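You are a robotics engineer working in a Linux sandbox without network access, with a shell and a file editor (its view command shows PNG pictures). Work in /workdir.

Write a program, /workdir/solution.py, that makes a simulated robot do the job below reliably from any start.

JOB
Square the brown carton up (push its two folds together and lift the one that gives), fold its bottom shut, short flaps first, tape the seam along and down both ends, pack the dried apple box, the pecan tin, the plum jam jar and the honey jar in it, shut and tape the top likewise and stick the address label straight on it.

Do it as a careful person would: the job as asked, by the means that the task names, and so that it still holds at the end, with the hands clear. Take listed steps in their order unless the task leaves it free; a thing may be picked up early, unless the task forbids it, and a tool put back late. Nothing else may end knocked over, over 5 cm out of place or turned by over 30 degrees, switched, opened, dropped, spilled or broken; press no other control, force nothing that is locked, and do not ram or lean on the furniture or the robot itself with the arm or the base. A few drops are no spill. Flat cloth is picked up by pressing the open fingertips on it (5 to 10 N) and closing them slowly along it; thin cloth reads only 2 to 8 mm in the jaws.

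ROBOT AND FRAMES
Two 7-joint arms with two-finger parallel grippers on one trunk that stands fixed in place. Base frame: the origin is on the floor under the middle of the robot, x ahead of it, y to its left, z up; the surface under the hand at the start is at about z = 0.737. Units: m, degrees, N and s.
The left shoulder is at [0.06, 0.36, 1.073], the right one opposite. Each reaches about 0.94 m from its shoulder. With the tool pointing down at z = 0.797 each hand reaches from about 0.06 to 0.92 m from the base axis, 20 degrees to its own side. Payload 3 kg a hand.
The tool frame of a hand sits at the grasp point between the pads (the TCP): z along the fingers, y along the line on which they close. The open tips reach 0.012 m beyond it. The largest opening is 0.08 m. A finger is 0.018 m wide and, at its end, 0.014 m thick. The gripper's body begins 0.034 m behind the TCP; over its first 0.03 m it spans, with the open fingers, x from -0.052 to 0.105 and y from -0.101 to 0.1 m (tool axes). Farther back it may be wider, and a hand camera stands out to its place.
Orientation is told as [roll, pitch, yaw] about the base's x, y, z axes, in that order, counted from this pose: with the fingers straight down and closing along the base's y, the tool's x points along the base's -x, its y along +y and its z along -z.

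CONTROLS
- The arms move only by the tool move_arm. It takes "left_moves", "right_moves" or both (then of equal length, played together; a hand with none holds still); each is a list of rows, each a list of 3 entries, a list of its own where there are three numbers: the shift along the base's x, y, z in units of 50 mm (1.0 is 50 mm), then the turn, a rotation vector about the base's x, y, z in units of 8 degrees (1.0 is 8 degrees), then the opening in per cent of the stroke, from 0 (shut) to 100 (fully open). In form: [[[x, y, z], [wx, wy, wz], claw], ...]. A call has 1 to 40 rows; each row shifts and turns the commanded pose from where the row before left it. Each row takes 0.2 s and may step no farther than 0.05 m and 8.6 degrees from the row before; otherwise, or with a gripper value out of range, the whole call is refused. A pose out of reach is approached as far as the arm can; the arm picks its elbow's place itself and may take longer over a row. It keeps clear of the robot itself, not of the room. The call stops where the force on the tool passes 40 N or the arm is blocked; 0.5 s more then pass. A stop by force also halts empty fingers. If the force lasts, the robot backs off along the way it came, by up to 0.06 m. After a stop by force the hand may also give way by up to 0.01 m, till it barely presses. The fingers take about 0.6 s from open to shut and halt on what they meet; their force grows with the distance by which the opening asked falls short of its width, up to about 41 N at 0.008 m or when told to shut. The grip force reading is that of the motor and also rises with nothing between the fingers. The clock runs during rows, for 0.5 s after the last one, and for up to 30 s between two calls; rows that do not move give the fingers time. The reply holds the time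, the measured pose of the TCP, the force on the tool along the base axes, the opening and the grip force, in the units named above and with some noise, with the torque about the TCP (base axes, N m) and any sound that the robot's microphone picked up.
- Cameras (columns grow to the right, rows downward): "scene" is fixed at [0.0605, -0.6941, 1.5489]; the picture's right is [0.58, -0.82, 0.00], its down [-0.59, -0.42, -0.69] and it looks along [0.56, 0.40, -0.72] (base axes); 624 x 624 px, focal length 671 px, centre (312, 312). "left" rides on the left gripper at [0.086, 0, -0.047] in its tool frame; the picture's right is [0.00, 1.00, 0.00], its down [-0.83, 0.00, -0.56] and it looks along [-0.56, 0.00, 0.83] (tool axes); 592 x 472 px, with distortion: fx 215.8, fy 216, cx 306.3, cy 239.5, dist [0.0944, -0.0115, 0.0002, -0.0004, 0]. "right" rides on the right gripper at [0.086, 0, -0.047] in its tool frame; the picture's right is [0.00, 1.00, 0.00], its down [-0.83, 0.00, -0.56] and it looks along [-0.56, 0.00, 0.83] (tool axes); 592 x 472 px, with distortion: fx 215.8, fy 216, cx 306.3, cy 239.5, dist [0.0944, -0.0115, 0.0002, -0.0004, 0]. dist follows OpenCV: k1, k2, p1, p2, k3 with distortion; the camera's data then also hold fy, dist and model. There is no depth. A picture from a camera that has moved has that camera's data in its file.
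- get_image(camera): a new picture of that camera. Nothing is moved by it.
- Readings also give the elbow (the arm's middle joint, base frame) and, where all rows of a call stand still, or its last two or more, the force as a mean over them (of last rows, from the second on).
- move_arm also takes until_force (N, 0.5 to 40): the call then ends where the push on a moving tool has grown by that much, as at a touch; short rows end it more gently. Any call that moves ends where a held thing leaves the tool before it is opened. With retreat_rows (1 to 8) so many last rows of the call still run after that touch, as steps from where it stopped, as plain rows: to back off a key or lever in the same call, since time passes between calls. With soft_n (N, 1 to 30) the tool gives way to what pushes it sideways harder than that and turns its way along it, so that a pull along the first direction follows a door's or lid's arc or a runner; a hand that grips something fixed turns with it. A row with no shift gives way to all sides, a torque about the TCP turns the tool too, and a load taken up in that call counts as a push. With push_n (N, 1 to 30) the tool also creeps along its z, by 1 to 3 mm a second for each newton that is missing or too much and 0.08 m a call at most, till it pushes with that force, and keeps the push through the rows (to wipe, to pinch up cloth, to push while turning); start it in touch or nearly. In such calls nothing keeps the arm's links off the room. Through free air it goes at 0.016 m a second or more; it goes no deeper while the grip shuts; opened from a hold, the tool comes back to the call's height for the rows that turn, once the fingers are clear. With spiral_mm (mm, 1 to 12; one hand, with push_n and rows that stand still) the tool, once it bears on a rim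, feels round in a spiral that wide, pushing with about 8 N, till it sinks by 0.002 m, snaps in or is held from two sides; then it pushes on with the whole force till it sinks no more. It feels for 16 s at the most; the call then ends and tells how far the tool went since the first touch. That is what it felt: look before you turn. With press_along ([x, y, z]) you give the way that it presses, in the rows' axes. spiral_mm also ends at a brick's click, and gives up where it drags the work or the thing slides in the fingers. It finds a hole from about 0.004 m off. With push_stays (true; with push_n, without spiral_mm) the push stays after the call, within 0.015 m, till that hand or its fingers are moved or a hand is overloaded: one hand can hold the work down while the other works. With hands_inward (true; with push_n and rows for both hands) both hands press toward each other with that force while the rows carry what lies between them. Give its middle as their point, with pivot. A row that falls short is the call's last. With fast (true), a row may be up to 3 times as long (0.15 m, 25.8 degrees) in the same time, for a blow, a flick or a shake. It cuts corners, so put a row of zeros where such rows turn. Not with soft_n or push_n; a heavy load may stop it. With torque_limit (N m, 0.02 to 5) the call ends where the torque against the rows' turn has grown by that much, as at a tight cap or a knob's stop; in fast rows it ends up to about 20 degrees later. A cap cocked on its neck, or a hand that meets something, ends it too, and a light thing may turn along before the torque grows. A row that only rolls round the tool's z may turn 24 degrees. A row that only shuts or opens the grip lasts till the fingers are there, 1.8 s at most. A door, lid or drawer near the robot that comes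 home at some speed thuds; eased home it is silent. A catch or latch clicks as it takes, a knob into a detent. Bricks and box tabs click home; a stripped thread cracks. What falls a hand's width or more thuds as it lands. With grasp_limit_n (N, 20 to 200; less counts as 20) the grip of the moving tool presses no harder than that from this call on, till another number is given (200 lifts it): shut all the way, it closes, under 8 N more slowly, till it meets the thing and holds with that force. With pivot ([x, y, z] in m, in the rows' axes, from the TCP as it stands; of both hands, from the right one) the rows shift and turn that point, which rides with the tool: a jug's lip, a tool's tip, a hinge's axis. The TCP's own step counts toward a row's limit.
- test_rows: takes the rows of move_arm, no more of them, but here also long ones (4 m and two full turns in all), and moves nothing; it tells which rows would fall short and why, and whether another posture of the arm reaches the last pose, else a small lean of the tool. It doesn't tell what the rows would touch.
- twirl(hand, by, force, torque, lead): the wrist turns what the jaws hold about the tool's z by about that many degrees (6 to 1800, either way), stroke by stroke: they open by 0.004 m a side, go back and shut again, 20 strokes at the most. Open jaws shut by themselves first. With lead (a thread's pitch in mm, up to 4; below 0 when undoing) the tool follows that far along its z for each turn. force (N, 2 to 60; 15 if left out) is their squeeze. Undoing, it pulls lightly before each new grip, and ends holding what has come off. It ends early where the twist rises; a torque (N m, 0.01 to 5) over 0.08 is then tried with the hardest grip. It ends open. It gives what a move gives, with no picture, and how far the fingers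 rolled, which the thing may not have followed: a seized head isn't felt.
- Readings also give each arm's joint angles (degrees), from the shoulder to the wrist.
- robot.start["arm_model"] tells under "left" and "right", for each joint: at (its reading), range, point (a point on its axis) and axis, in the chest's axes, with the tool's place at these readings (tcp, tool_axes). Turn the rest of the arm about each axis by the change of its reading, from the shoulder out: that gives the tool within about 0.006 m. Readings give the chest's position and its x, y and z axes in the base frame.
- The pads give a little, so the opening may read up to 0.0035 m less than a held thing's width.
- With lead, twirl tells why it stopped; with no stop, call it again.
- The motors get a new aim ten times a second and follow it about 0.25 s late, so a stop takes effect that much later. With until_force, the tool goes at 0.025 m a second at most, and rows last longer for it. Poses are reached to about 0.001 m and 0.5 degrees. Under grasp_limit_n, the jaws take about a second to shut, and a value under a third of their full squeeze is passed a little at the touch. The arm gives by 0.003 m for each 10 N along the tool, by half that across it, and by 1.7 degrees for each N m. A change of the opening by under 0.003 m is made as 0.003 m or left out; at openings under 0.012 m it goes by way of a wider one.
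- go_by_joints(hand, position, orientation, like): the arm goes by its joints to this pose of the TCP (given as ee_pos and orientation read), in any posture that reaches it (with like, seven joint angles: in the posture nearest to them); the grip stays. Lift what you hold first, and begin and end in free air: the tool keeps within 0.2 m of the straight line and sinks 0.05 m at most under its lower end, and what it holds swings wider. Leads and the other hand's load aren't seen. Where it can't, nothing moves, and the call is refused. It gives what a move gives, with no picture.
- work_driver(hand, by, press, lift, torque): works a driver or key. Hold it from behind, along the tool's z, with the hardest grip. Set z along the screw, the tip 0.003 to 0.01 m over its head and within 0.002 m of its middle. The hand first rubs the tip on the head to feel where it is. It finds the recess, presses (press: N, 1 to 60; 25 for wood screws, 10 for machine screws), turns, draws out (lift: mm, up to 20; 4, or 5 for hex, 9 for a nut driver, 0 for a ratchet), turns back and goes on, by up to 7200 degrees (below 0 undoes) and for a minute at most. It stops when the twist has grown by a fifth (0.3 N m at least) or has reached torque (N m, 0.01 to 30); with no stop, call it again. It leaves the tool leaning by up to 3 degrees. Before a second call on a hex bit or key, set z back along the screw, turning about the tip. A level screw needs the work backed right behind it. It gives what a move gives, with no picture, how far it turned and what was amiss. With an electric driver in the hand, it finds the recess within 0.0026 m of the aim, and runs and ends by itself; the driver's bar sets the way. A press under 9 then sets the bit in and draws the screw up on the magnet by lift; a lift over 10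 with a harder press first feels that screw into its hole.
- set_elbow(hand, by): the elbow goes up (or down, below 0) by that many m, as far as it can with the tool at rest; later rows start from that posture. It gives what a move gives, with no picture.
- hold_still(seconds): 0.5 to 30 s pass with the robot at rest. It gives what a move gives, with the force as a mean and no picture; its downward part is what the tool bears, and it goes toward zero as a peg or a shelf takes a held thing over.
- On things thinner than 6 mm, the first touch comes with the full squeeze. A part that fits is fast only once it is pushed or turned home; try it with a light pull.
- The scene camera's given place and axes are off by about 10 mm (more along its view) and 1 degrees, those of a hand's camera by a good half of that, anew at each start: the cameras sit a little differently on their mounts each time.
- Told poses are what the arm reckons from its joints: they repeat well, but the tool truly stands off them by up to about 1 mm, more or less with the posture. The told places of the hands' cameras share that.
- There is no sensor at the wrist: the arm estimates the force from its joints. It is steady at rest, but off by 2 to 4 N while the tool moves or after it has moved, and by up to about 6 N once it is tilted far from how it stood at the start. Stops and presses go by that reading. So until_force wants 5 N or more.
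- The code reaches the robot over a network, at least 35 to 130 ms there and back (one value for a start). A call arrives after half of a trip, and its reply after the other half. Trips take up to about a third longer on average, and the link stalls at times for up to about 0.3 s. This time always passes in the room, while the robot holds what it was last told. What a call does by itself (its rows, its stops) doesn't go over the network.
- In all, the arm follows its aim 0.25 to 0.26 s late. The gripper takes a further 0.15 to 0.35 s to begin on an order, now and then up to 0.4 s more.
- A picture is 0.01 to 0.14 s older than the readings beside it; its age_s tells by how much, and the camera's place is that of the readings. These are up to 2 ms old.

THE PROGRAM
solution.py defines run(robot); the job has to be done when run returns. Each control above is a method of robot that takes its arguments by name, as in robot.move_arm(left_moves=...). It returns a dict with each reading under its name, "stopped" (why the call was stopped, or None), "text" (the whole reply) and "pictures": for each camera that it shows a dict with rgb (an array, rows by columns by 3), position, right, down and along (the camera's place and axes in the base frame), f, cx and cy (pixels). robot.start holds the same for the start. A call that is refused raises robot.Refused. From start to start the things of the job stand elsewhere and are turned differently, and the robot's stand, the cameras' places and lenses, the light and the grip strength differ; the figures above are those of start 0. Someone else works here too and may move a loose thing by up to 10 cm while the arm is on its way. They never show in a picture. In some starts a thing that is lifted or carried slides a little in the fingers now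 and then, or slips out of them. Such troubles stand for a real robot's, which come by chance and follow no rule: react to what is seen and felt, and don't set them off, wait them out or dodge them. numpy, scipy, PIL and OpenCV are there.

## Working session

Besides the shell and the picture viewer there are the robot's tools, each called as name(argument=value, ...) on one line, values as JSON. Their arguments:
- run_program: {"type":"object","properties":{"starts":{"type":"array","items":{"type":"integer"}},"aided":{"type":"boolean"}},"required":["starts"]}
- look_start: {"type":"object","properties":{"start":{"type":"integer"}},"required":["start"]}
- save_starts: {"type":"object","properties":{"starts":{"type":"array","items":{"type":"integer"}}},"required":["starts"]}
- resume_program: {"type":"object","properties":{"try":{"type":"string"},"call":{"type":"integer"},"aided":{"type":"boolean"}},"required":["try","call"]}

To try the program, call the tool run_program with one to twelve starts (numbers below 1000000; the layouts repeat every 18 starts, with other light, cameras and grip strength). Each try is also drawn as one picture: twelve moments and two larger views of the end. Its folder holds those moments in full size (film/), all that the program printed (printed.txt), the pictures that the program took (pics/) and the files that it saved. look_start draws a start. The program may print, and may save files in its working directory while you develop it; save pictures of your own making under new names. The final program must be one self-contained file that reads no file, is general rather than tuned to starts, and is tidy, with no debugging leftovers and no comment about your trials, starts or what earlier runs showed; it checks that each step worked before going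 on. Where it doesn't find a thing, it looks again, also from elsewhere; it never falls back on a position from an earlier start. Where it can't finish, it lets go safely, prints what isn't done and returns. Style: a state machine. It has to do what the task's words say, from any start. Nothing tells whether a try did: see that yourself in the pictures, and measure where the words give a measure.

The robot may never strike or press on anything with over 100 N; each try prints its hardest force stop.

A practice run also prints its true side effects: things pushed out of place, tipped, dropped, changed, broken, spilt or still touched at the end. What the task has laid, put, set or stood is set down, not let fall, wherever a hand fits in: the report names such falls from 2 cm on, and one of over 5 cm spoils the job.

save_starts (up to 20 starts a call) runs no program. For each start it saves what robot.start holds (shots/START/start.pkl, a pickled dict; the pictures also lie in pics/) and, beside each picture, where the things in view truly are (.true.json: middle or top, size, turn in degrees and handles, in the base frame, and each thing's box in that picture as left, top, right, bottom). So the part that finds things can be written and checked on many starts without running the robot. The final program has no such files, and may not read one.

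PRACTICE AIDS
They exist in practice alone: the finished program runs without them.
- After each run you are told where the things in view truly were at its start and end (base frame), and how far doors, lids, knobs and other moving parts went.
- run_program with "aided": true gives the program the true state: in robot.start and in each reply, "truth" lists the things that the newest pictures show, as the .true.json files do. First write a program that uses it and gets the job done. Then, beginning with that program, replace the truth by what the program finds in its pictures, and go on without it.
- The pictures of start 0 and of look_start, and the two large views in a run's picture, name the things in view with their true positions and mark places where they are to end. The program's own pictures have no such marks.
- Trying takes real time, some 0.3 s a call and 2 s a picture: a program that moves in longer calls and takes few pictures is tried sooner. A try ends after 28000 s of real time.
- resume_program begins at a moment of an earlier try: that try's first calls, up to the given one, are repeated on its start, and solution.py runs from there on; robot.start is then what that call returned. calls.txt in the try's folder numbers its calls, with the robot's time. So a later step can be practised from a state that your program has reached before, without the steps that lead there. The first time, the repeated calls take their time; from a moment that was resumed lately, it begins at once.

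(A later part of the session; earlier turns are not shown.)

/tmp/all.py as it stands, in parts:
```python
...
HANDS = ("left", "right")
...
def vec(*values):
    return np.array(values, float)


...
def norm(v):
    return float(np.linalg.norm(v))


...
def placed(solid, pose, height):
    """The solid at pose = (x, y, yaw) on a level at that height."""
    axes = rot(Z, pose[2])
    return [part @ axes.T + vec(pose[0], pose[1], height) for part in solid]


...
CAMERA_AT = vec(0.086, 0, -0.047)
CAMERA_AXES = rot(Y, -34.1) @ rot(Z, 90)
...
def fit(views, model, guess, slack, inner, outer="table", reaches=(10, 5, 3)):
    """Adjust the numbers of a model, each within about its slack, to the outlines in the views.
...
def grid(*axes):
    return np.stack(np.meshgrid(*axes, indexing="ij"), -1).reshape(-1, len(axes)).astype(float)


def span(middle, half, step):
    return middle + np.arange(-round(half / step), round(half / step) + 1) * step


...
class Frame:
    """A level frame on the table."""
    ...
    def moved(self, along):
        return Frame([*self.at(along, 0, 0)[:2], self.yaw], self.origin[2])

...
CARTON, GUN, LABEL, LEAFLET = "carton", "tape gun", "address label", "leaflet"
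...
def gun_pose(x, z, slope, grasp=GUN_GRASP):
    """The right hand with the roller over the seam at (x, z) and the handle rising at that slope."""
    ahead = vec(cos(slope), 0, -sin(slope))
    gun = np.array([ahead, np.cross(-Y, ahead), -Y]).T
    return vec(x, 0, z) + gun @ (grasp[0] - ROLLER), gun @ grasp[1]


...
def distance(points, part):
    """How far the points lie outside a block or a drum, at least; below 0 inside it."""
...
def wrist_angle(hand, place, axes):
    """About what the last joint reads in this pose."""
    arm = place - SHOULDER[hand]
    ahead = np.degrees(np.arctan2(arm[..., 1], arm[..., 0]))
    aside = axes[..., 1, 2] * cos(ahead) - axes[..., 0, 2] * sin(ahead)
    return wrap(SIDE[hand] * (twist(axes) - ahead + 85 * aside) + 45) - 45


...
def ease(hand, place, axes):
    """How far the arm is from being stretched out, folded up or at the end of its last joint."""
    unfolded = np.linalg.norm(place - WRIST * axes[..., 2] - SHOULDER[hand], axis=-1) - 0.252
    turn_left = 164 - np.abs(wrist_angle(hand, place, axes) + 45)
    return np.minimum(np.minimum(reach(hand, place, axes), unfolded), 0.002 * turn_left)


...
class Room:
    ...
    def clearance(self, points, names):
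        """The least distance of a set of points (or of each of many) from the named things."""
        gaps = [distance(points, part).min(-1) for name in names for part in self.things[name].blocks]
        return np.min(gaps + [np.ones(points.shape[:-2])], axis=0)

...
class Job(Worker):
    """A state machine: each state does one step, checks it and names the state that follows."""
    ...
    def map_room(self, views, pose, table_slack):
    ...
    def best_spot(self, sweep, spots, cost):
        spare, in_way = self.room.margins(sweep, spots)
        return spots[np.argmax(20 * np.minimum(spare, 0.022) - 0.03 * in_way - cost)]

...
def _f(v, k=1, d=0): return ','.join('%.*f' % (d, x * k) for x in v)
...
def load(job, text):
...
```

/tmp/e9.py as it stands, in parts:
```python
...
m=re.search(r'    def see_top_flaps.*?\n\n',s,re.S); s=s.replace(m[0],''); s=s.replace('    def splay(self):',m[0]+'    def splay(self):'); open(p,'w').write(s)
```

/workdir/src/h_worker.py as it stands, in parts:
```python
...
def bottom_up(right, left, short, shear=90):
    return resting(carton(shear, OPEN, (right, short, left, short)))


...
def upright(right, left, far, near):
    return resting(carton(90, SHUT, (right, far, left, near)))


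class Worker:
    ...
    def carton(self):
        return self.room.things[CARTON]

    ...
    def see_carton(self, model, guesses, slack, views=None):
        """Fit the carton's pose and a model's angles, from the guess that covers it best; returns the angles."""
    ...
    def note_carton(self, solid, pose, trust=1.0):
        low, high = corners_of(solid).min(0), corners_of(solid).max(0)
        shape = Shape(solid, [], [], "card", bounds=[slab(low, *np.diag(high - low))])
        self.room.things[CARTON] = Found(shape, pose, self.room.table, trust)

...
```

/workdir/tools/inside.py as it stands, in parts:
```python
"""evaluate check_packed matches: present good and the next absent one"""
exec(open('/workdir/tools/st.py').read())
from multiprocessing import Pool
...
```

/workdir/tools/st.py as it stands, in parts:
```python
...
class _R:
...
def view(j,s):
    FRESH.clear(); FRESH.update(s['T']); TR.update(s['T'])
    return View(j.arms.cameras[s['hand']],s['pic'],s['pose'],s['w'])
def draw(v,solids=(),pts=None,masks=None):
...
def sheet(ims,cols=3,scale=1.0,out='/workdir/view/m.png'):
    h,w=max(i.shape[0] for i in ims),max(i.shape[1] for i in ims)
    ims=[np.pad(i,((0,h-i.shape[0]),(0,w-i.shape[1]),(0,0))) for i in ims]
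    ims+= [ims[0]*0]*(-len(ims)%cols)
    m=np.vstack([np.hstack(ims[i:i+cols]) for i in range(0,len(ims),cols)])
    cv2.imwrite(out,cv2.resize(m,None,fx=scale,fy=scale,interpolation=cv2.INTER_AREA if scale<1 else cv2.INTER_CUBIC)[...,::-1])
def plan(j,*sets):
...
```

View /workdir/view/m.png

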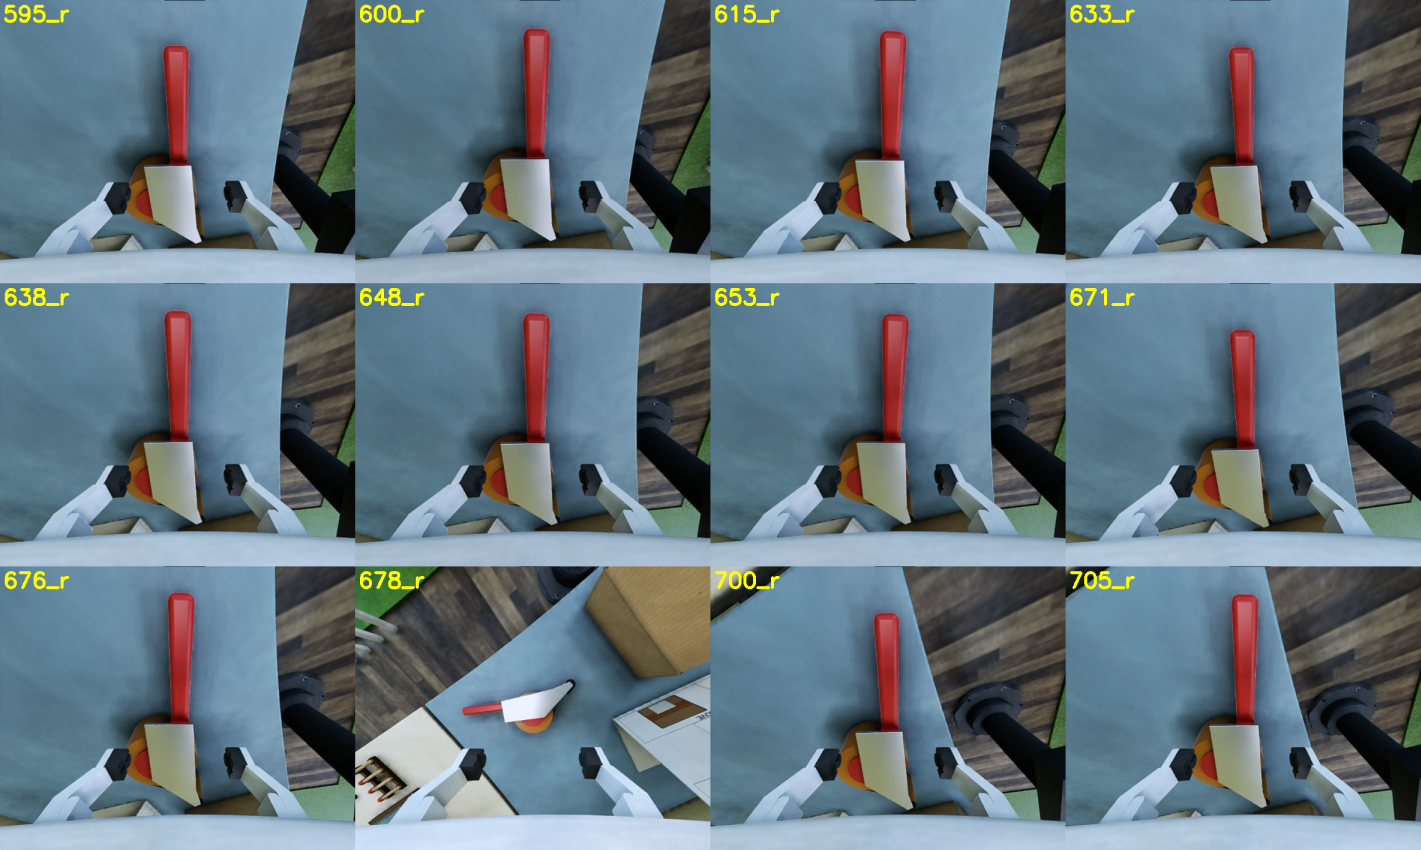

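View /workdir/runs/086_start2022/film.png

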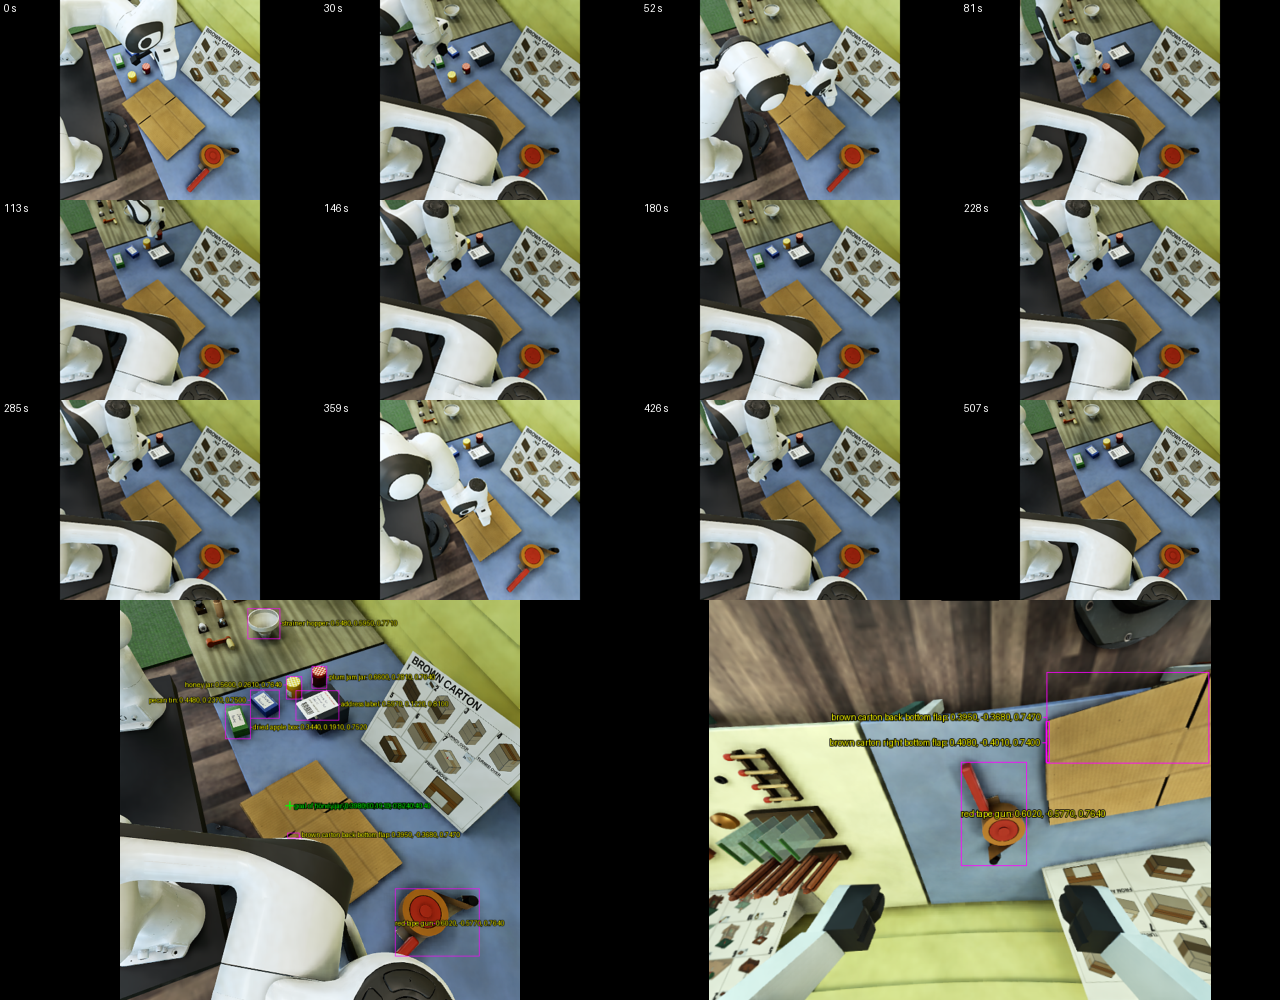

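```bash
cd /workdir && sed -n 55,125p runs/086_start2022/calls.txt | awk '{printf "%s:%s:%s ", $1,$2,substr($4,1,1)}'; echo; echo;  sed -n 500,640p runs/086_start2013/calls.txt | awk '{printf "%s:%s:%s ", $1,int($2),substr($4,1,1)}'; ls runs/086_start2013/pics | grep png | tail -62 | tr '\n' ' ' | sed 's/.png//g; s/_right/r/g; s/_left/l/g'; cat runs/086_start2013/pics/$(ls runs/086_start2013/pics | grep json | tail -1) | tr -d ' \n'
```

```text
55:128.9:m 56:130.9:m 57:131.7:m 58:132.5:m 59:134.8:m 60:135.8:m 61:140.2:m 62:140.4:g 63:140.6:g 64:145.7:m 65:149.1:m 66:149.2:g 67:153.0:m 68:156.8:m 69:158.0:m 70:158.8:m 71:159.7:m 72:161.9:m 73:162.9:m 74:167.3:m 75:167.4:g 76:167.6:g 77:172.7:m 78:176.0:m 79:176.1:g 80:179.7:m 81:183.5:m 82:184.7:m 83:185.5:m 84:186.3:m 85:188.6:m 86:189.6:m 87:194.0:m 88:194.1:g 89:194.3:g 90:199.5:m 91:200.6:g 92:204.1:m 93:204.2:g 94:207.7:m 95:211.7:m 96:212.9:m 97:213.9:m 98:214.7:m 99:216.9:m 100:217.9:m 101:222.4:m 102:222.5:g 103:222.7:g 104:228.1:m 105:229.0:g 106:232.2:m 107:232.4:g 108:236.1:m 109:239.9:m 110:241.2:m 111:242.0:m 112:242.8:m 113:245.1:m 114:246.1:m 115:250.5:m 116:250.6:g 117:250.8:g 118:255.9:m 119:256.8:g 120:260.0:m 121:260.2:g 122:263.7:m 123:265.2:g 124:269.1:m 125:270.3:m 

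500:1044:g 501:1045:m 502:1045:g 503:1048:m 504:1050:m 505:1050:m 506:1051:m 507:1052:m 508:1053:m 509:1053:m 510:1056:m 511:1056:m 512:1058:m 513:1059:m 514:1062:m 515:1063:m 516:1065:m 517:1066:m 518:1068:m 519:1075:m 520:1077:m 521:1078:m 522:1079:m 523:1079:m 524:1084:m 525:1086:m 526:1087:m 527:1089:m 528:1090:m 529:1092:m 530:1096:m 531:1098:g 532:1099:m 533:1108:m 534:1109:m 535:1111:m 536:1113:m 537:1114:m 538:1117:m 539:1118:g 540:1123:m 541:1123:g 542:1123:g 543:1128:m 544:1131:m 545:1131:g 546:1137:m 547:1137:g 548:1143:m 549:1143:g 550:1146:m 551:1146:g 552:1148:m 553:1151:m 554:1152:m 555:1154:m 556:1159:m 557:1164:m 558:1164:g 559:1165:m 560:1165:g 561:1168:m 562:1170:m 563:1171:m 564:1171:m 565:1172:m 566:1173:m 567:1174:m 568:1176:m 569:1177:m 570:1178:m 571:1179:m 572:1182:m 573:1184:m 574:1186:m 575:1187:m 576:1188:m 577:1193:m 578:1195:m 579:1196:m 580:1197:m 581:1197:m 582:1202:m 583:1204:m 584:1205:m 585:1208:m 586:1209:m 587:1210:m 588:1215:m 589:1216:m 590:1222:m 591:1224:m 592:1225:m 593:1226:m 594:1230:m 595:1230:g 596:1236:m 597:1236:g 598:1236:g 599:1241:m 600:1244:m 601:1244:g 602:1250:m 603:1250:g 604:1256:m 605:1256:g 606:1259:m 607:1259:g 608:1261:m 609:1264:m 610:1265:m 611:1267:m 612:1272:m 613:1277:m 614:1277:g 615:1278:m 616:1278:g 617:1281:m 618:1283:m 619:1284:m 620:1285:m 621:1285:m 622:1286:m 623:1288:m 624:1289:m 625:1290:m 626:1291:m 627:1293:m 628:1295:m 629:1297:m 630:1299:m 631:1300:m 632:1301:m 633:1306:m 634:1309:m 635:1309:m 636:1310:m 637:1311:m 638:1316:m 639:1317:m 640:1318:m 539l 540r 545r 547r 554l 556l 596l 597r 600r 603r 605r 607r 614l 616l 654l 655r 658r 660r 662r 664r 672l 674l 712l 713r 716r 718r 720r 722r 729l 731l 768l 769r 772r 775r 777r 779r 786l 788l 827l 828r 831r 833r 835r 837r 844l 846l 885l 886r 890r 892r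 894r 896r 904l 906l 944l 945r 948r 951r 953r 955r 962l 964l {"position":[0.6724,-0.0591,1.1103],"right":[0.896,0.4439,0.0019],"down":[0.1467,-0.3,0.9426],"along":[0.419,-0.8443,-0.334],"f":215.8,"cx":306.3,"cy":239.5,"fy":216.0,"dist":[0.0944,-0.0115,0.0002,-0.0004,0],"model":"radial","age_s":0.027}
```

```bash
cd /workdir && cat >> tools/st.py <<'E'
import json
def fshots(run):
    """pictures of any run as shots"""
    out={}
    for f in sorted(glob.glob('/workdir/runs/%s/pics/*.json'%run)):
        n,hand=f.split('/')[-1][:-5].split('_')
        if hand not in HANDS or int(n)==0: continue
        p=json.load(open(f)); p['rgb']=cv2.imread(f[:-5]+'.png')[...,::-1]
        A=Rotation.from_matrix(np.array([p[k] for k in ('right','down','along')]).T).as_matrix()@CAMERA_AXES.T
        out[int(n)]=dict(n=int(n),hand=hand,pic=p,pose=(vec(*p['position'])-A@CAMERA_AT,A),w=.08,T={})
    return out
def fjob(run,table,pose):
    j=Job(_R()); S=fshots(run); V=[view(j,s) for s in list(S.values())[:8]]
    j.room.table=table; j.map_room(V,pose,.0001); return j,S,V
E
cat > /tmp/p.py <<'E'
exec(open('/workdir/tools/st.py').read())
j,S,V=fjob('086_start2022',.735,[.483,-.261,-70])
here=j.carton.pose; room=j.room; sw=j.squaring
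print(here*(1000,1000,1), room.top[0]*1000)
def parts(sw,p):
    f=Frame(p,room.table)
    print('feet',-distance(f.origin+sw.feet@f.axes.T,room.top).max()*1000,'ease',{h:vec(*[ease(h,*q) for q in f(*ps)]).min()*1000 for h,ps in sw.poses.items()},'gaps',vec(*[g(*f(*ps)) for g,ps in sw.gaps])*1000,'clear',vec(*[room.clearance(f.origin+sw.points@f.axes.T,[n]) for n in (GUN,LABEL,LEAFLET)])*1000)
for _ in range(4):
    parts(sw,here)
    spots = grid(span(here[0], 0.14, 0.02), span(here[1], 0.16, 0.02), span(here[2], 35, 5))
    here=j.best_spot(sw, spots, np.linalg.norm((spots - here) * (1, 1, 0.004), axis=1)); print(here*(1000,1000,1))
sheet([draw(V[0],[[room.top]]),draw(V[1],[[room.top]],masks='table'),plan(j,placed([sw.points],here,room.table)[0])],3,.7)
E
python3 /tmp/p.py
```

```text
   see leaflet 0.778,-0.201,19.750 trust 0.86 shape0  
   see tape gun 0.633,-0.555,22.119 trust 0.76 shape0  
   see address label 0.598,0.123,11.069 trust 0.96 shape0  
   see dried apple box 0.344,0.191,91.749 trust 0.94 shape0  
   see pecan tin 0.448,0.237,110.490 trust 0.73 shape0  
   see plum jam jar 0.493,0.059,0.088 trust 0.94 shape0  
   see honey jar 0.393,0.026,-0.569 trust 0.97 shape0  
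[ 483.3 -260.7  -69.7] [[ 396.2 -861.8  235. ]
 [1087.8 -793.1  235. ]
 [ 969.3  401.   235. ]
 [ 277.7  332.4  235. ]]
feet 24.23548132336911 ease {'left': np.float64(-8.503604053177924), 'right': np.float64(123.97662093194894)} gaps [-103.] clear [  6.   40.3 128. ]
[ 463.3 -260.7  -84.7]
feet 35.37261991272167 ease {'left': np.float64(65.69484831957243), 'right': np.float64(160.22675078482195)} gaps [28.7] clear [ 21.4  21.3 117.5]
[ 463.3 -260.7  -84.7]
feet 35.37261991272167 ease {'left': np.float64(65.69484831957243), 'right': np.float64(160.22675078482195)} gaps [28.7] clear [ 21.4  21.3 117.5]
[ 463.3 -260.7  -84.7]
feet 35.37261991272167 ease {'left': np.float64(65.69484831957243), 'right': np.float64(160.22675078482195)} gaps [28.7] clear [ 21.4  21.3 117.5]
[ 463.3 -260.7  -84.7]
```

```bash
cd /workdir && cat >> tools/st.py <<'E'
def parts(j,sw,p):
    room=j.room; f=Frame(p,room.table)
    print(vec(*p)*(1000,1000,1),'feet %.0f'%(-distance(f.origin+sw.feet@f.axes.T,room.top).max()*1000),'gaps',vec(*[g(*f(*ps)) for g,ps in sw.gaps])*1000,'clear',vec(*[room.clearance(f.origin+sw.points@f.axes.T,[n]) for n in (GUN,LABEL,LEAFLET)])*1000)
    for h,ps in sw.poses.items(): print('   ',h,_f([ease(h,*q) for q in f(*ps)],1000))
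E
cat > /tmp/p.py <<'E'
exec(open('/workdir/tools/st.py').read())
j,S,V=fjob('086_start2013',.744,[.697,-.357,-114])
spots = grid(span(0.58, 0.14, 0.01), span(-0.22, 0.22, 0.01), span(5, 25, 2.5))
spot = j.best_spot(j.closing, spots, 0.002 * np.abs(spots[:, 2] - 5))
parts(j,j.closing,spot)
for n in (539,596,944):
    j.note_carton(upright(53,53,85,85),(.612,-.268,-13))
    j.see_carton(lambda r,l:upright(r,l,85,85),[(53,53),(90,90)],(6,6),[view(j,S[n]),view(j,S[n+1])])
parts(j,j.closing,j.carton.moved(.02).pose)
print(wrist_angle('right',*j.carton(gun_pose(-.14,.1,35))[0]))
E
python3 /tmp/p.py; grep -h "see carton" runs/085_start1113/log.txt | cut -c1-50 | tail -14 | tr '\n' ' '; cat tools/kin.py | head -40; grep -h -A1 "out of reach" runs/08[45]*/log.txt runs/079*/log.txt | grep -A1 "lay_tape\|meet_wall" | cut -c1-260 | head -20
```

```text
   see leaflet 0.976,-0.368,-0.985 trust 0.89 shape0  
   see tape gun 0.803,-0.685,372.856 trust 0.83 shape0  
   see address label 0.839,0.006,11.219 trust 0.91 shape0  
   see dried apple box 0.571,0.111,160.106 trust 0.93 shape0  
   see pecan tin 0.716,0.053,46.408 trust 0.87 shape0  
   see plum jam jar 0.883,-0.160,-0.504 trust 0.89 shape0  
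   see honey jar 0.578,-0.003,0.821 trust 0.94 shape0  
[ 640. -260.  -10.] feet 19 gaps [140.7 152.2 139.4] clear [ 82.2  20.9 140.8]
    left 70,62,90,72,65,78,57,68,101,57,19,100
    right 41,19,27,21,34,56,50,37,17,34,91,204,168,210,252,164,204,23,20,209,180
   see carton 0.608,-0.267,-13.496 [52.2 56.2] trust 0.82  | 
   see carton 0.607,-0.267,-13.497 [84.3 90.5] trust 0.74  | 
   see carton 0.607,-0.268,-13.479 [84.  91.4] trust 0.75  | 
[ 626.9 -272.2  -13.5] feet 2 gaps [149.  148.4 137.3] clear [ 88.4  22.8 153.5]
    left 70,54,91,65,54,67,46,58,91,49,17,88
    right 64,42,4,-2,11,79,73,17,-4,13,97,198,173,235,268,157,218,19,15,225,172
16.326229286163596
   see carton 0.642,-0.230,-8.186 [] trust 0.78 er    see carton 0.642,-0.230,-8.191 [] trust 0.79 er    see carton 0.625,-0.227,-8.813 [] trust 0.76 er    see carton 0.623,-0.227,-8.855 [ 2.   1.8  0.4     see carton 0.622,-0.227,-8.255 [-48.3   0.9  -0    see carton 0.622,-0.228,-8.292 [-48.3   0.8  -0    see carton 0.621,-0.228,-8.388 [-48.1   0.8  -0    see carton 0.637,-0.243,-0.903 [-48.2   0.6  -2    see carton 0.638,-0.243,-1.282 [-48.2   0.7  -1    see carton 0.638,-0.243,-1.369 [-47.7   0.6  -1    see carton 0.635,-0.245,-2.172 [-48.5   0.6  -1    see carton 0.637,-0.242,-2.364 [-48.7   0.4  78    see carton 0.638,-0.248,-2.513 [89.1 89.4] trus    see carton 0.638,-0.248,-2.454 [85.9 90.1] trus """offline kinematics: postures along the elbow swivel"""
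exec(open('/workdir/tools/lib.py').read())
from scipy.optimize import least_squares
_S=pickle.load(open('/workdir/shots/0/start.pkl','rb')); AM=_S['arm_model']; CH=vec(0,0,1.073)
def fk(h,q):
    m=AM[h]; R=np.eye(3); t=np.zeros(3); P=[]
    for j,a in enumerate(q):
        p=vec(*m['point'][j]); P.append(R@p+t+CH); r=rot(m['axis'][j],a-m['at'][j]); t=t+R@(p-r@p); R=R@r
    return R@vec(*m['tcp'])+t+CH,R@np.array(m['tool_axes']).T,P
def swivel(h,q):
    P=fk(h,q)[2]; s=SHOULDER[h]; a=unit(P[5]-s); e=P[3]-s; e=e-a*(a@e); u=unit(Z-a*a[2]); return np.degrees(np.arctan2(-SIDE[h]*np.cross(u,e)@a,u@e))
def ik(h,pose,sw,q0):
    def f(q):
        p,R,_=fk(h,q); return np.r_[(p-pose[0])*1000,rotvec(R@pose[1].T),wrap(swivel(h,q)-sw)]
    r=least_squares(f,q0); return r.x,r.cost
def follow(h,poses,sw=0,q=None):
    q=vec(*_S[h+'_joint angles']) if q is None else q
    for g in poses:
        for p in blend(h,fk(h,q)[:2],g)[1::2]+[g]: q,c=ik(h,p,sw,q)
    return q
```

```bash
cd /workdir && python3 - <<'E'
import glob,collections
C=collections.Counter()
for f in sorted(glob.glob('runs/07[3-9]*/log.txt')+glob.glob('runs/08*/log.txt')):
    L=open(f).read().split('\n')
    for i,l in enumerate(L):
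        if l.startswith('   near'):
            rows=[m for m in L[i+1:i+25] if m.startswith('#')]
            k=next((k for k,m in enumerate(rows) if 'snap' in m),None)
            C[None if k is None else (36+3*k if 'lay_tape' in rows[k] else 'later')]+=1
print(C)
E
cat > /tmp/p.py <<'E'
exec(open('/workdir/tools/st.py').read())
keep,log=log,lambda *a:0
j,S,V=fjob('086_start2013',.744,[.697,-.357,-114])
N=[n for n in S if n+1 in S and S[n]['hand']=='left' and S[n+1]['hand']=='right' and 150<n<545]
for n in N:
    V=[view(j,S[n]),view(j,S[n+1])]; best=None
    for nm,so in dict(bu0=bottom_up(0,0,87),bu53=bottom_up(53,53,87),bu90=bottom_up(90,90,90),up0=upright(0,0,0,0),sp=upright(-49,0,0,0),sp1=upright(-49,0,0,78),sp2=upright(-49,0,78,78),t53=upright(53,53,85,85)).items():
        p,e=fit(V,lambda x:placed(so,x,j.room.table),[.625,-.262,-11],[.01,.01,4],'card','table paper',(16,8,4,3))
        if not best or e>best[2]: best=nm,p*(1000,1000,1),e
    print(n,*best)
E
python3 /tmp/p.py
```

```text
Counter({48: 41, 45: 33})
164 bu90 [ 627.4 -251.6   -9.9] 0.3096446700507614
167 bu90 [ 626.6 -251.7   -9.8] 0.30569948186528495
183 up0 [ 655.7 -262.5  -11. ] 0.32989690721649484
186 up0 [ 655.3 -260.7  -11. ] 0.3489583333333333
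197 bu90 [ 657.2 -258.6  -10.8] 0.3645320197044335
209 bu0 [ 640.9 -259.6  -11.3] 0.736
223 bu53 [ 639.5 -261.3  -10.8] 0.8558139534883721
285 bu90 [ 641.4 -261.8  -10. ] 0.771689497716895
295 bu90 [ 641.6 -261.4  -10.1] 0.7991071428571429
305 bu90 [ 641.6 -261.3  -10.2] 0.8153153153153153
319 bu90 [ 620.2 -257.9  -10.8] 0.7422222222222222
322 bu90 [ 620.2 -257.9  -10.8] 0.75
338 sp [ 618.6 -259.2  -11. ] 0.7066666666666667
344 sp [ 619.  -259.3  -11. ] 0.7142857142857143
391 sp1 [ 615.8 -259.1  -11.1] 0.672645739910314
420 sp [ 616.1 -259.5  -11.1] 0.7066666666666667
457 sp [ 616.9 -259.6  -11.2] 0.6964285714285714
476 sp [ 616.2 -259.7  -11.1] 0.7098214285714286
492 sp1 [ 611.1 -262.5  -12.5] 0.7232142857142857
509 sp2 [ 608.9 -259.5  -13.3] 0.7647058823529411
539 t53 [ 608.1 -267.5  -13.6] 0.7794871794871795
```

```bash
cd /workdir; ls; wc -l src/*; cat src/h_worker.py
```

```text
data
exp
pics
runs
shots
solution.py
src
start0
tools
view
    87 src/a_base.py
    59 src/b_shapes.py
   275 src/c_vision.py
   171 src/d_things.py
   161 src/e_poses.py
   220 src/f_plan.py
   108 src/g_arms.py
   372 src/h_worker.py
   741 src/i_job.py
   109 src/z_dev.py
  2303 total

# --------------------------------------------------------------------------- looking and handling

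SURE = 0.62
OPEN, SHUT = (0, 0, 0, 0), (90, 90, 90, 90)
GRIP_FORCE = {APPLES: 20, PECANS: 30}
JAR_LEAN = {JAM: 15, HONEY: 0}


def bottom_up(right, left, short, shear=90):
    return resting(carton(shear, OPEN, (right, short, left, short)))


def claw_for(found):
    """The opening that lets the fingers down on both sides of one of the goods."""
    return (found.shape.size[1] + 0.013) / 0.0008


def is_tipped(name, found):
    return found.shape is not SHAPES[name][0]


def gun_grasp(found):
    return (vec(-0.094, 0.027, 0.027), GUN_GRASP[1]) if is_tipped(GUN, found) else GUN_GRASP


def upright(right, left, far, near):
    return resting(carton(90, SHUT, (right, far, left, near)))


class Worker:
    """The skills that the steps of the job share."""

    def __init__(self, robot):
        self.arms = Arms(robot)
        self.room = Room(USUAL_TABLE, None)
        self.held, self.packed, self.packing = {}, [], False
        self.reserved = np.zeros((0, 3))

    @property
    def carton(self):
        return self.room.things[CARTON]

    def is_inside(self, point):
        """Whether the point lies in the carton while that stands open."""
        return self.packing and distance(self.carton.local(point), block(LENGTH, WIDTH, 1, z=-0.5)) < 0

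    # ---- moving

    def body(self, hand, pose):
        """Points of the hand and of what it holds."""
        points = [hand_points(pose, self.arms.claw[hand])]
        if hand in self.held:
            _, found, grasp = self.held[hand]
            points.append(in_tool(solid_points(found.shape.bounds), grasp) @ pose[1].T + pose[0])
        return np.vstack(points)

    def route(self, hand, goal):
        """A way to the goal that rises as far as it must to pass over everything, and comes down slowly."""
        for height in np.arange(0, 0.46, 0.03):
            ends = [within_reach(hand, pose, self.room.table + height) for pose in (self.arms.pose(hand), goal)]
            path = blend(hand, *ends)
            points = np.vstack([self.body(hand, pose) for pose in path])
            if min(self.room.clearance(points, self.room.things), points[:, 2].min() - self.room.table) > 0.02:
                break
        descent = np.linspace(path[-1][0], goal[0], 2 + int(norm(goal[0] - path[-1][0]) / 0.016))
        return path + [(place, goal[1]) for place in descent[1:]]

    def travel(self, goals, claw=None):
        """Take the hands to their goals together, or else one after the other."""
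        if claw is not None:
            self.arms.claw.update({hand: claw for hand in goals if hand not in self.held})
        step = 0.03 if any(hand in self.held for hand in goals) else 0.04
        self.arms.raise_elbows(goals)
        try:
            self.arms.move({hand: self.route(hand, goal) for hand, goal in goals.items()}, step)
        except FellShort:
            for hand, goal in goals.items():
                if self.arms.twisted(hand, 90):
                    with contextlib.suppress(FellShort):
                        self.arms.move({hand: [within_reach(hand, self.arms.pose(hand), self.room.table + 0.38)]})
                    self.arms.by_joints(hand, HOME[hand], ELBOW_UP)
                self.arms.raise_elbows(goals)
                self.arms.move({hand: self.route(hand, goal)}, step)
        self.arms.raise_elbows(goals)

    def park(self, *hands):
        away = [hand for hand in hands if norm(self.arms.pose(hand)[0] - HOME[hand][0]) > 0.02]
        if away:
            self.travel({hand: HOME[hand] for hand in away})
        for hand in away:
            if self.arms.twisted(hand, 20):
                self.arms.by_joints(hand, HOME[hand], ELBOW_UP)

    def make_way(self, *working):
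        self.park(*(hand for hand in HANDS if hand not in working))

    def approach(self, claw=None, **goals):
        """Travel to poses that are given in the carton's frame."""
        self.travel({hand: self.carton(goal)[0] for hand, goal in goals.items()}, claw)

    def reach_across(self, pose):
        """Bring the left hand near a level pose at the carton, in the posture that keeps its wrist off the table."""
        pose = within_reach("left", backed(self.carton(pose)[0], 0.1), self.room.table + 0.25)
        self.park(*HANDS)
        with contextlib.suppress(Trouble):
            self.arms.by_joints("left", pose, [40, 25, 0, 110, 120, 55, float(90 * pose[1][2, 0] - 65)])

    def go(self, left=(), right=(), **options):
        """Move through poses that are given in the carton's frame."""
        paths = {hand: self.carton(*poses) for hand, poses in zip(HANDS, (left, right)) if poses}
        return self.arms.move(paths, **options)

    def both(self, pose_of, stages, **options):
        self.go(*([pose_of(hand, *stage) for stage in stages] for hand in HANDS), **options)

    def lift(self, hand, height, **options):
        self.arms.move({hand: [raised(self.arms.pose(hand), height)]}, **options)

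    # ---- looking

    def look(self, target, away, **angles):
        """Pictures of the target, by each named hand from its (yaw, tilt)."""
        self.make_way(*angles, *self.held)
        with contextlib.suppress(FellShort):
            self.travel({hand: viewpoint(hand, target, away, *angle) for hand, angle in angles.items()}, claw=100)
        return [self.arms.view(hand) for hand in angles]

    def overview(self):
        sights = zip(HANDS, (0.08, -0.42))
        self.travel({hand: viewpoint(hand, vec(0.64, y, self.room.table), 0.48, 0, 18) for hand, y in sights}, claw=100)
        return [self.arms.view(hand) for hand in HANDS]

    def match(self, name, views, near=None, within=0.12):
        """The best match of the thing in the views, anywhere on the table or near a place."""
        places = self.room.places(0.01)
        if near is not None:
            places = places[np.linalg.norm((places - near)[:, :2], axis=1) < within]
        for other in self.room.others(name, *GOODS[len(self.packed):], self.packing and CARTON):
            for part in self.room.things[other].blocks:
                gaps = distance(places + Z * (self.room.table + 0.02), part)
                places = places[gaps > (0.02 if other in (GUN, *GOODS) else -0.008)]
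        for view in views if self.packing else ():
            view.into(placed([block(LENGTH, WIDTH, 0, z=TOP_HINGE)], self.carton.pose, self.room.table))
        upright, *tipped = (shape.find(views, self.room.table, places) for shape in SHAPES[name])
        for found in tipped:
            found.trust *= 0.88
        return max([upright, *tipped], key=lambda found: found.trust)

    def locate(self, name, views=()):
        """Find the thing in the views, or else where it was, where it seems to be and all over the table."""
        def sight_of(found):
            hand = min(HANDS, key=lambda hand: norm(found.origin + 0.15 * Y - SHOULDER[hand]))
            return hand, *found.origin[:2], bearing(found.origin - SHOULDER[hand])

        sights = [("left", 0.6, 0.08, -35), ("right", 0.62, -0.5, 10), ("right", 0.68, -0.2, 70),
                  ("left", 0.72, 0.05, -80), ("right", 0.5, -0.25, -60), ("left", 0.5, 0.2, 30)]
        if name not in (*GOODS, LABEL):
            sights.insert(2, ("right", 0.6, -0.75, -35))
            sights.sort(key=lambda sight: sight[0] == "left")
        if self.packing:
            sights.insert(0, ("right", *self.carton.pose - Z * 90))
        if name in self.room.things:
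            sights.insert(0, sight_of(self.room.things[name]))
        likeliest = 0.4
        while True:
            found = self.match(name, views) if views else None
            if found and found.trust > SURE:
                self.room.things[name] = found
                return found
            if found and found.trust > likeliest:
                likeliest = found.trust + 0.05
                sights.insert(1, sight_of(found))
            if not sights:
                raise Trouble(f"the {name} is nowhere to be seen")
            hand, x, y, yaw = sights.pop(0)
            views = self.look(vec(x, y, self.room.table), 0.38, **{hand: (yaw, 10)})

    def confirm(self, name, hand):
        """Look at the thing from where the hand is, or else from elsewhere; returns whether it has stayed in place."""
        before = self.room.things[name]
        found = self.match(name, [self.arms.view(hand)], before.origin)
        self.room.things[name] = found = found if found.trust > SURE else self.locate(name)
        return np.allclose(found.shape.size, before.shape.size) and norm(found.origin - before.origin) < 0.012

    def look_at_carton(self, height, yaw=55, tilt=33):
        angles = {hand: (-SIDE[hand] * yaw, tilt) for hand in HANDS if hand not in self.held}
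        return self.look(self.carton.at(0, 0, height / 2), 0.42, **angles)

    def see_carton(self, model, guesses, slack, views=None):
        """Fit the carton's pose and a model's angles, from the guess that covers it best; returns the angles."""
        table, expected = self.room.table, self.carton.pose

        def fitted(pose, angles):
            return fit(views, lambda x: placed(model(*x[3:]), x, table), [*pose, *angles], [0.01, 0.01, 4, *slack],
                       "card", "table paper", (16, 8, 4, 3))

        def covered(pose, angles):
            solid = placed(model(*angles), pose, table)
            return sum((3 * view.mask("card dark orange") - 2 * view.valid)[view.cover(solid)].sum() for view in views)

        for sight in ((), (80, 38), (42, 48)):
            views = views or self.look_at_carton(corners_of(model(*guesses[0]))[:, 2].max(), *sight)
            fits = [fitted(expected, guesses[0])]
            if fits[0][1] < 0.6:
                poses = grid(span(expected[0], 0.15, 0.015), span(expected[1], 0.15, 0.015), span(expected[2], 42, 7))
                for angles in guesses:
                    probes = [(solid_points(model(*angles))[::5] * 0.95, "card", 1)]
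                    fits.append(fitted(search(views, probes, poses, table)[0], angles))
            pose = max(fits, key=lambda f: f[1])[0][:3]
            best, edges = fitted(pose, guesses[np.argmax([covered(pose, angles) for angles in guesses])])
            if edges > 0.45:
                self.note_carton(model(*best[3:]), best, edges)
                return best[3:]
            views = None
        raise Trouble("the carton does not look as it should")

    def note_carton(self, solid, pose, trust=1.0):
        low, high = corners_of(solid).min(0), corners_of(solid).max(0)
        shape = Shape(solid, [], [], "card", bounds=[slab(low, *np.diag(high - low))])
        self.room.things[CARTON] = Found(shape, pose, self.room.table, trust)

    # ---- picking and placing

    def fits(self, hand, pose, claw, name):
        """The room to spare for the hand in this pose, at the named thing."""
        spare = min(ease(hand, *pose), ease(hand, *backed(pose, 0.07)))
        if spare < 0:
            return spare - 0.1
        points, others = hand_points(pose, claw), self.room.others(name)
        if self.is_inside(pose[0]):
            others.remove(CARTON)
            spare = min(spare, *(room_inside(self.carton.local(points - way * pose[1][:, 2])) for way in (0, 0.08)))
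        return min(spare, points[:len(PALM), 2].min() - self.room.table, self.room.clearance(points, others))

    def grasps(self, name, found, hand, packing=False, room=0.003):
        """The grasps, in the thing's frame, that this hand has room for; the best come first."""
        top, is_round = found.shape.size[2], len(found.shape.turns) == 1
        if name in JAR_LEAN:
            heights = [top - (0.011 if is_round else 0.02)]
            offsets = [0] if is_round else span(0, 0.012, 0.012)
            slants = [(JAR_LEAN[name], 0)] if packing else [*itertools.product((0, 7, 15, -15, -30, -45), offsets)]
        else:
            heights = [top - 0.008, top - 0.004]
            slants = [(0, 0.006)] if packing else [*itertools.product((0, 12, -12), span(0, 0.02, 0.01)), (-28, 0.018)]
        rated = []
        for height, turn, (lean, offset) in itertools.product(heights, range(0, 360, 10 if is_round else 180), slants):
            grasp = box_grasp(height, turn, lean, offset)
            pose, = found(grasp)
            spare = self.fits(hand, pose, claw_for(found), name)
            fuss = abs(lean) + 300 * (abs(offset) + height) + abs(wrist_angle(hand, *pose)) / 20
            if spare > room:
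                rated.append((fuss / 5000 - min(spare, 0.015), grasp))
        return [grasp for _, grasp in sorted(rated, key=lambda r: r[0])]

    def take(self, name, hand, choose):
        """Pick the thing up with the grasp that choose gives for it; on the table, look again just before."""
        def hover(height, claw):
            found = self.room.things[name]
            grasp = choose(found)
            self.make_way(hand)
            self.travel({hand: backed(found(grasp)[0], height)}, claw)
            return found, grasp

        inside = self.is_inside(self.room.things[name].origin)
        for _ in range(1 if inside else 5):
            found, _ = hover(0.08, 100)
            if not (inside or self.confirm(name, hand)):
                continue
            width, claw = (0.022, 60) if name == GUN else (found.shape.size[1], claw_for(found))
            found, grasp = hover(0.06, claw)
            pose, = found(grasp)
            short = 0
            if self.arms.move({hand: [pose]}, 0.01, until_force=12):
                short = norm(self.arms.pose(hand)[0] - pose[0])
            if short <= (0 if name == GUN else 0.005):
                self.arms.grip(hand, 0, grasp_limit_n=GRIP_FORCE.get(name, 200))
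                if abs(self.arms.opening(hand) - width) < 0.005:
                    self.held[hand] = name, self.room.things.pop(name), backed(grasp, short)
                    self.arms.move({hand: [backed(pose, 0.03)]}, 0.01)
                    return self.held[hand][2]
                self.arms.grip(hand, claw, grasp_limit_n=200)
            self.arms.move({hand: [backed(pose, 0.08)]}, 0.02)
        raise Trouble(f"the fingers do not get round the {name}")

    def release(self, hand, claw=88):
        self.arms.grip(hand, claw, grasp_limit_n=200)
        return self.held.pop(hand)

    def put(self, hand, pose):
        """Set what the hand holds down on the table at pose (x, y, yaw)."""
        name, found, grasp = self.held[hand]
        there = Found(found.shape, pose, self.room.table, found.trust)
        goal, = there(grasp)
        self.travel({hand: backed(goal, 0.03)})
        self.arms.move({hand: [goal]}, 0.005, until_force=14)
        self.release(hand, 60 if name == GUN else 88)
        self.room.things[name] = there
        self.arms.move({hand: [backed(goal, 0.07)]})

    def free_place(self, name, found, hand, grasp, for_packing):
        """Where the thing could be set down out of the way, if asked so that the right hand can pack it."""
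        room, corners = self.room, solid_points(found.shape.bounds)
        places = room.places(0.02, 0.06)
        places = places[reach(hand, places + Z * (room.table + 0.1), DOWN) > -0.05]
        poses = (places[:, None] + grid([0], [0], found.yaw + vec(0, 45, -45, 90, -90))).reshape(-1, 3)
        points = np.array([placed([corners], pose, room.table)[0] for pose in poses])
        gaps = room.clearance(points, room.others(name))
        left, right = (np.linalg.norm((poses - SHOULDER[h])[:, :2], axis=1) > 0.76 for h in HANDS)
        cost = np.linalg.norm((poses - found.pose) * (1, 1, 0.0004), axis=1) + 0.6 * left + 0.3 * right * (1 + left)
        for gap, kept in ((0.04, 0.025), (0.02, 0.025), (0.012, 0.012)):
            for pose in poses[np.argsort(cost)][gaps[np.argsort(cost)] > gap]:
                there = Found(found.shape, pose, room.table, found.trust)
                if (distance(self.reserved, there.blocks[0]).min(initial=1) > kept
                        and self.fits(hand, there(grasp)[0], 88, name) > kept / 3
                        and (not for_packing or self.grasps(name, there, "right", packing=True, room=0.01))):
                    return pose
        return None

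    def shift_good(self, name, for_packing=False):
        """Move one of the goods to a free place; returns whether a hand could."""
        def carry(hand, room):
            def plan(found):
                for grasp in self.grasps(name, found, hand, room=room)[:3]:
                    place = self.free_place(name, found, hand, grasp, for_packing)
                    if place is not None:
                        return grasp, place
                raise Trouble(f"there is no room to move the {name}")

            try:
                plan(self.room.things[name])
            except Trouble:
                return False
            room -= 0.003
            self.take(name, hand, lambda found: plan(found)[0])
            self.put(hand, plan(self.held[hand][1])[1])
            return True

        if self.is_inside(self.room.things[name].origin):
            return carry("right", -0.002)
        return (any(carry(hand, 0.003) for hand in HANDS) or name not in JAR_LEAN and self.pull_out(name)
                or any(carry(hand, -0.003) for hand in HANDS))

    def pull_out(self, name):
        """Slide a box by its top to where the fingers can get round it; returns whether a hand could."""
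        found, room = self.room.things[name], self.room
        holds = [(hand, box_grasp(found.shape.size[2] + TIP + 0.002, turn, lean, offset)) for hand in HANDS
                 for turn in (90, 270, 60, 120, 240, 300) for lean in (0, 12, -12) for offset in (0, 0.01, -0.01)]
        hand, hold = max(holds, key=lambda way: min(0.012, self.fits(way[0], found(way[1])[0], 30, name)))
        for far, way in itertools.product((0.05, 0.08, 0.11, 0.14), range(0, 360, 15)):
            path = [Found(found.shape, pose, room.table, 1) for pose in
                    np.linspace(found.pose, found.pose + far * heading(way), 5)[1:]]
            if (distance(path[-1].origin, room.top) < -0.06
                    and all(room.clearance(solid_points(f.blocks), room.others(name)) > 0
                            and self.fits(hand, f(hold)[0], 30, name) > 0.002 for f in path)
                    and self.grasps(name, path[-1], hand, room=0.008)):
                self.make_way(hand)
                self.slide(hand, found, hold, path[-1].pose, 8, 30)
                room.things[name] = path[-1]
                return True
        return False

    def slide(self, hand, found, grasp, goal, force, claw):
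        """Press the pads on the thing and slide it over the table to goal (x, y, yaw)."""
        self.travel({hand: raised(found(grasp)[0], 0.04)}, claw)
        self.arms.move({hand: found(grasp)}, 0.015)
        self.arms.press(hand, force)
        way = [Frame(pose, self.room.table)(grasp)[0] for pose in np.linspace(found.pose, goal, 9)[1:]]
        self.arms.aim[hand] = found(grasp)[0]
        self.arms.move({hand: way}, 0.008, touching=True, push_n=force, press_along=[0, 0, -1])
        self.lift(hand, 0.06)
```

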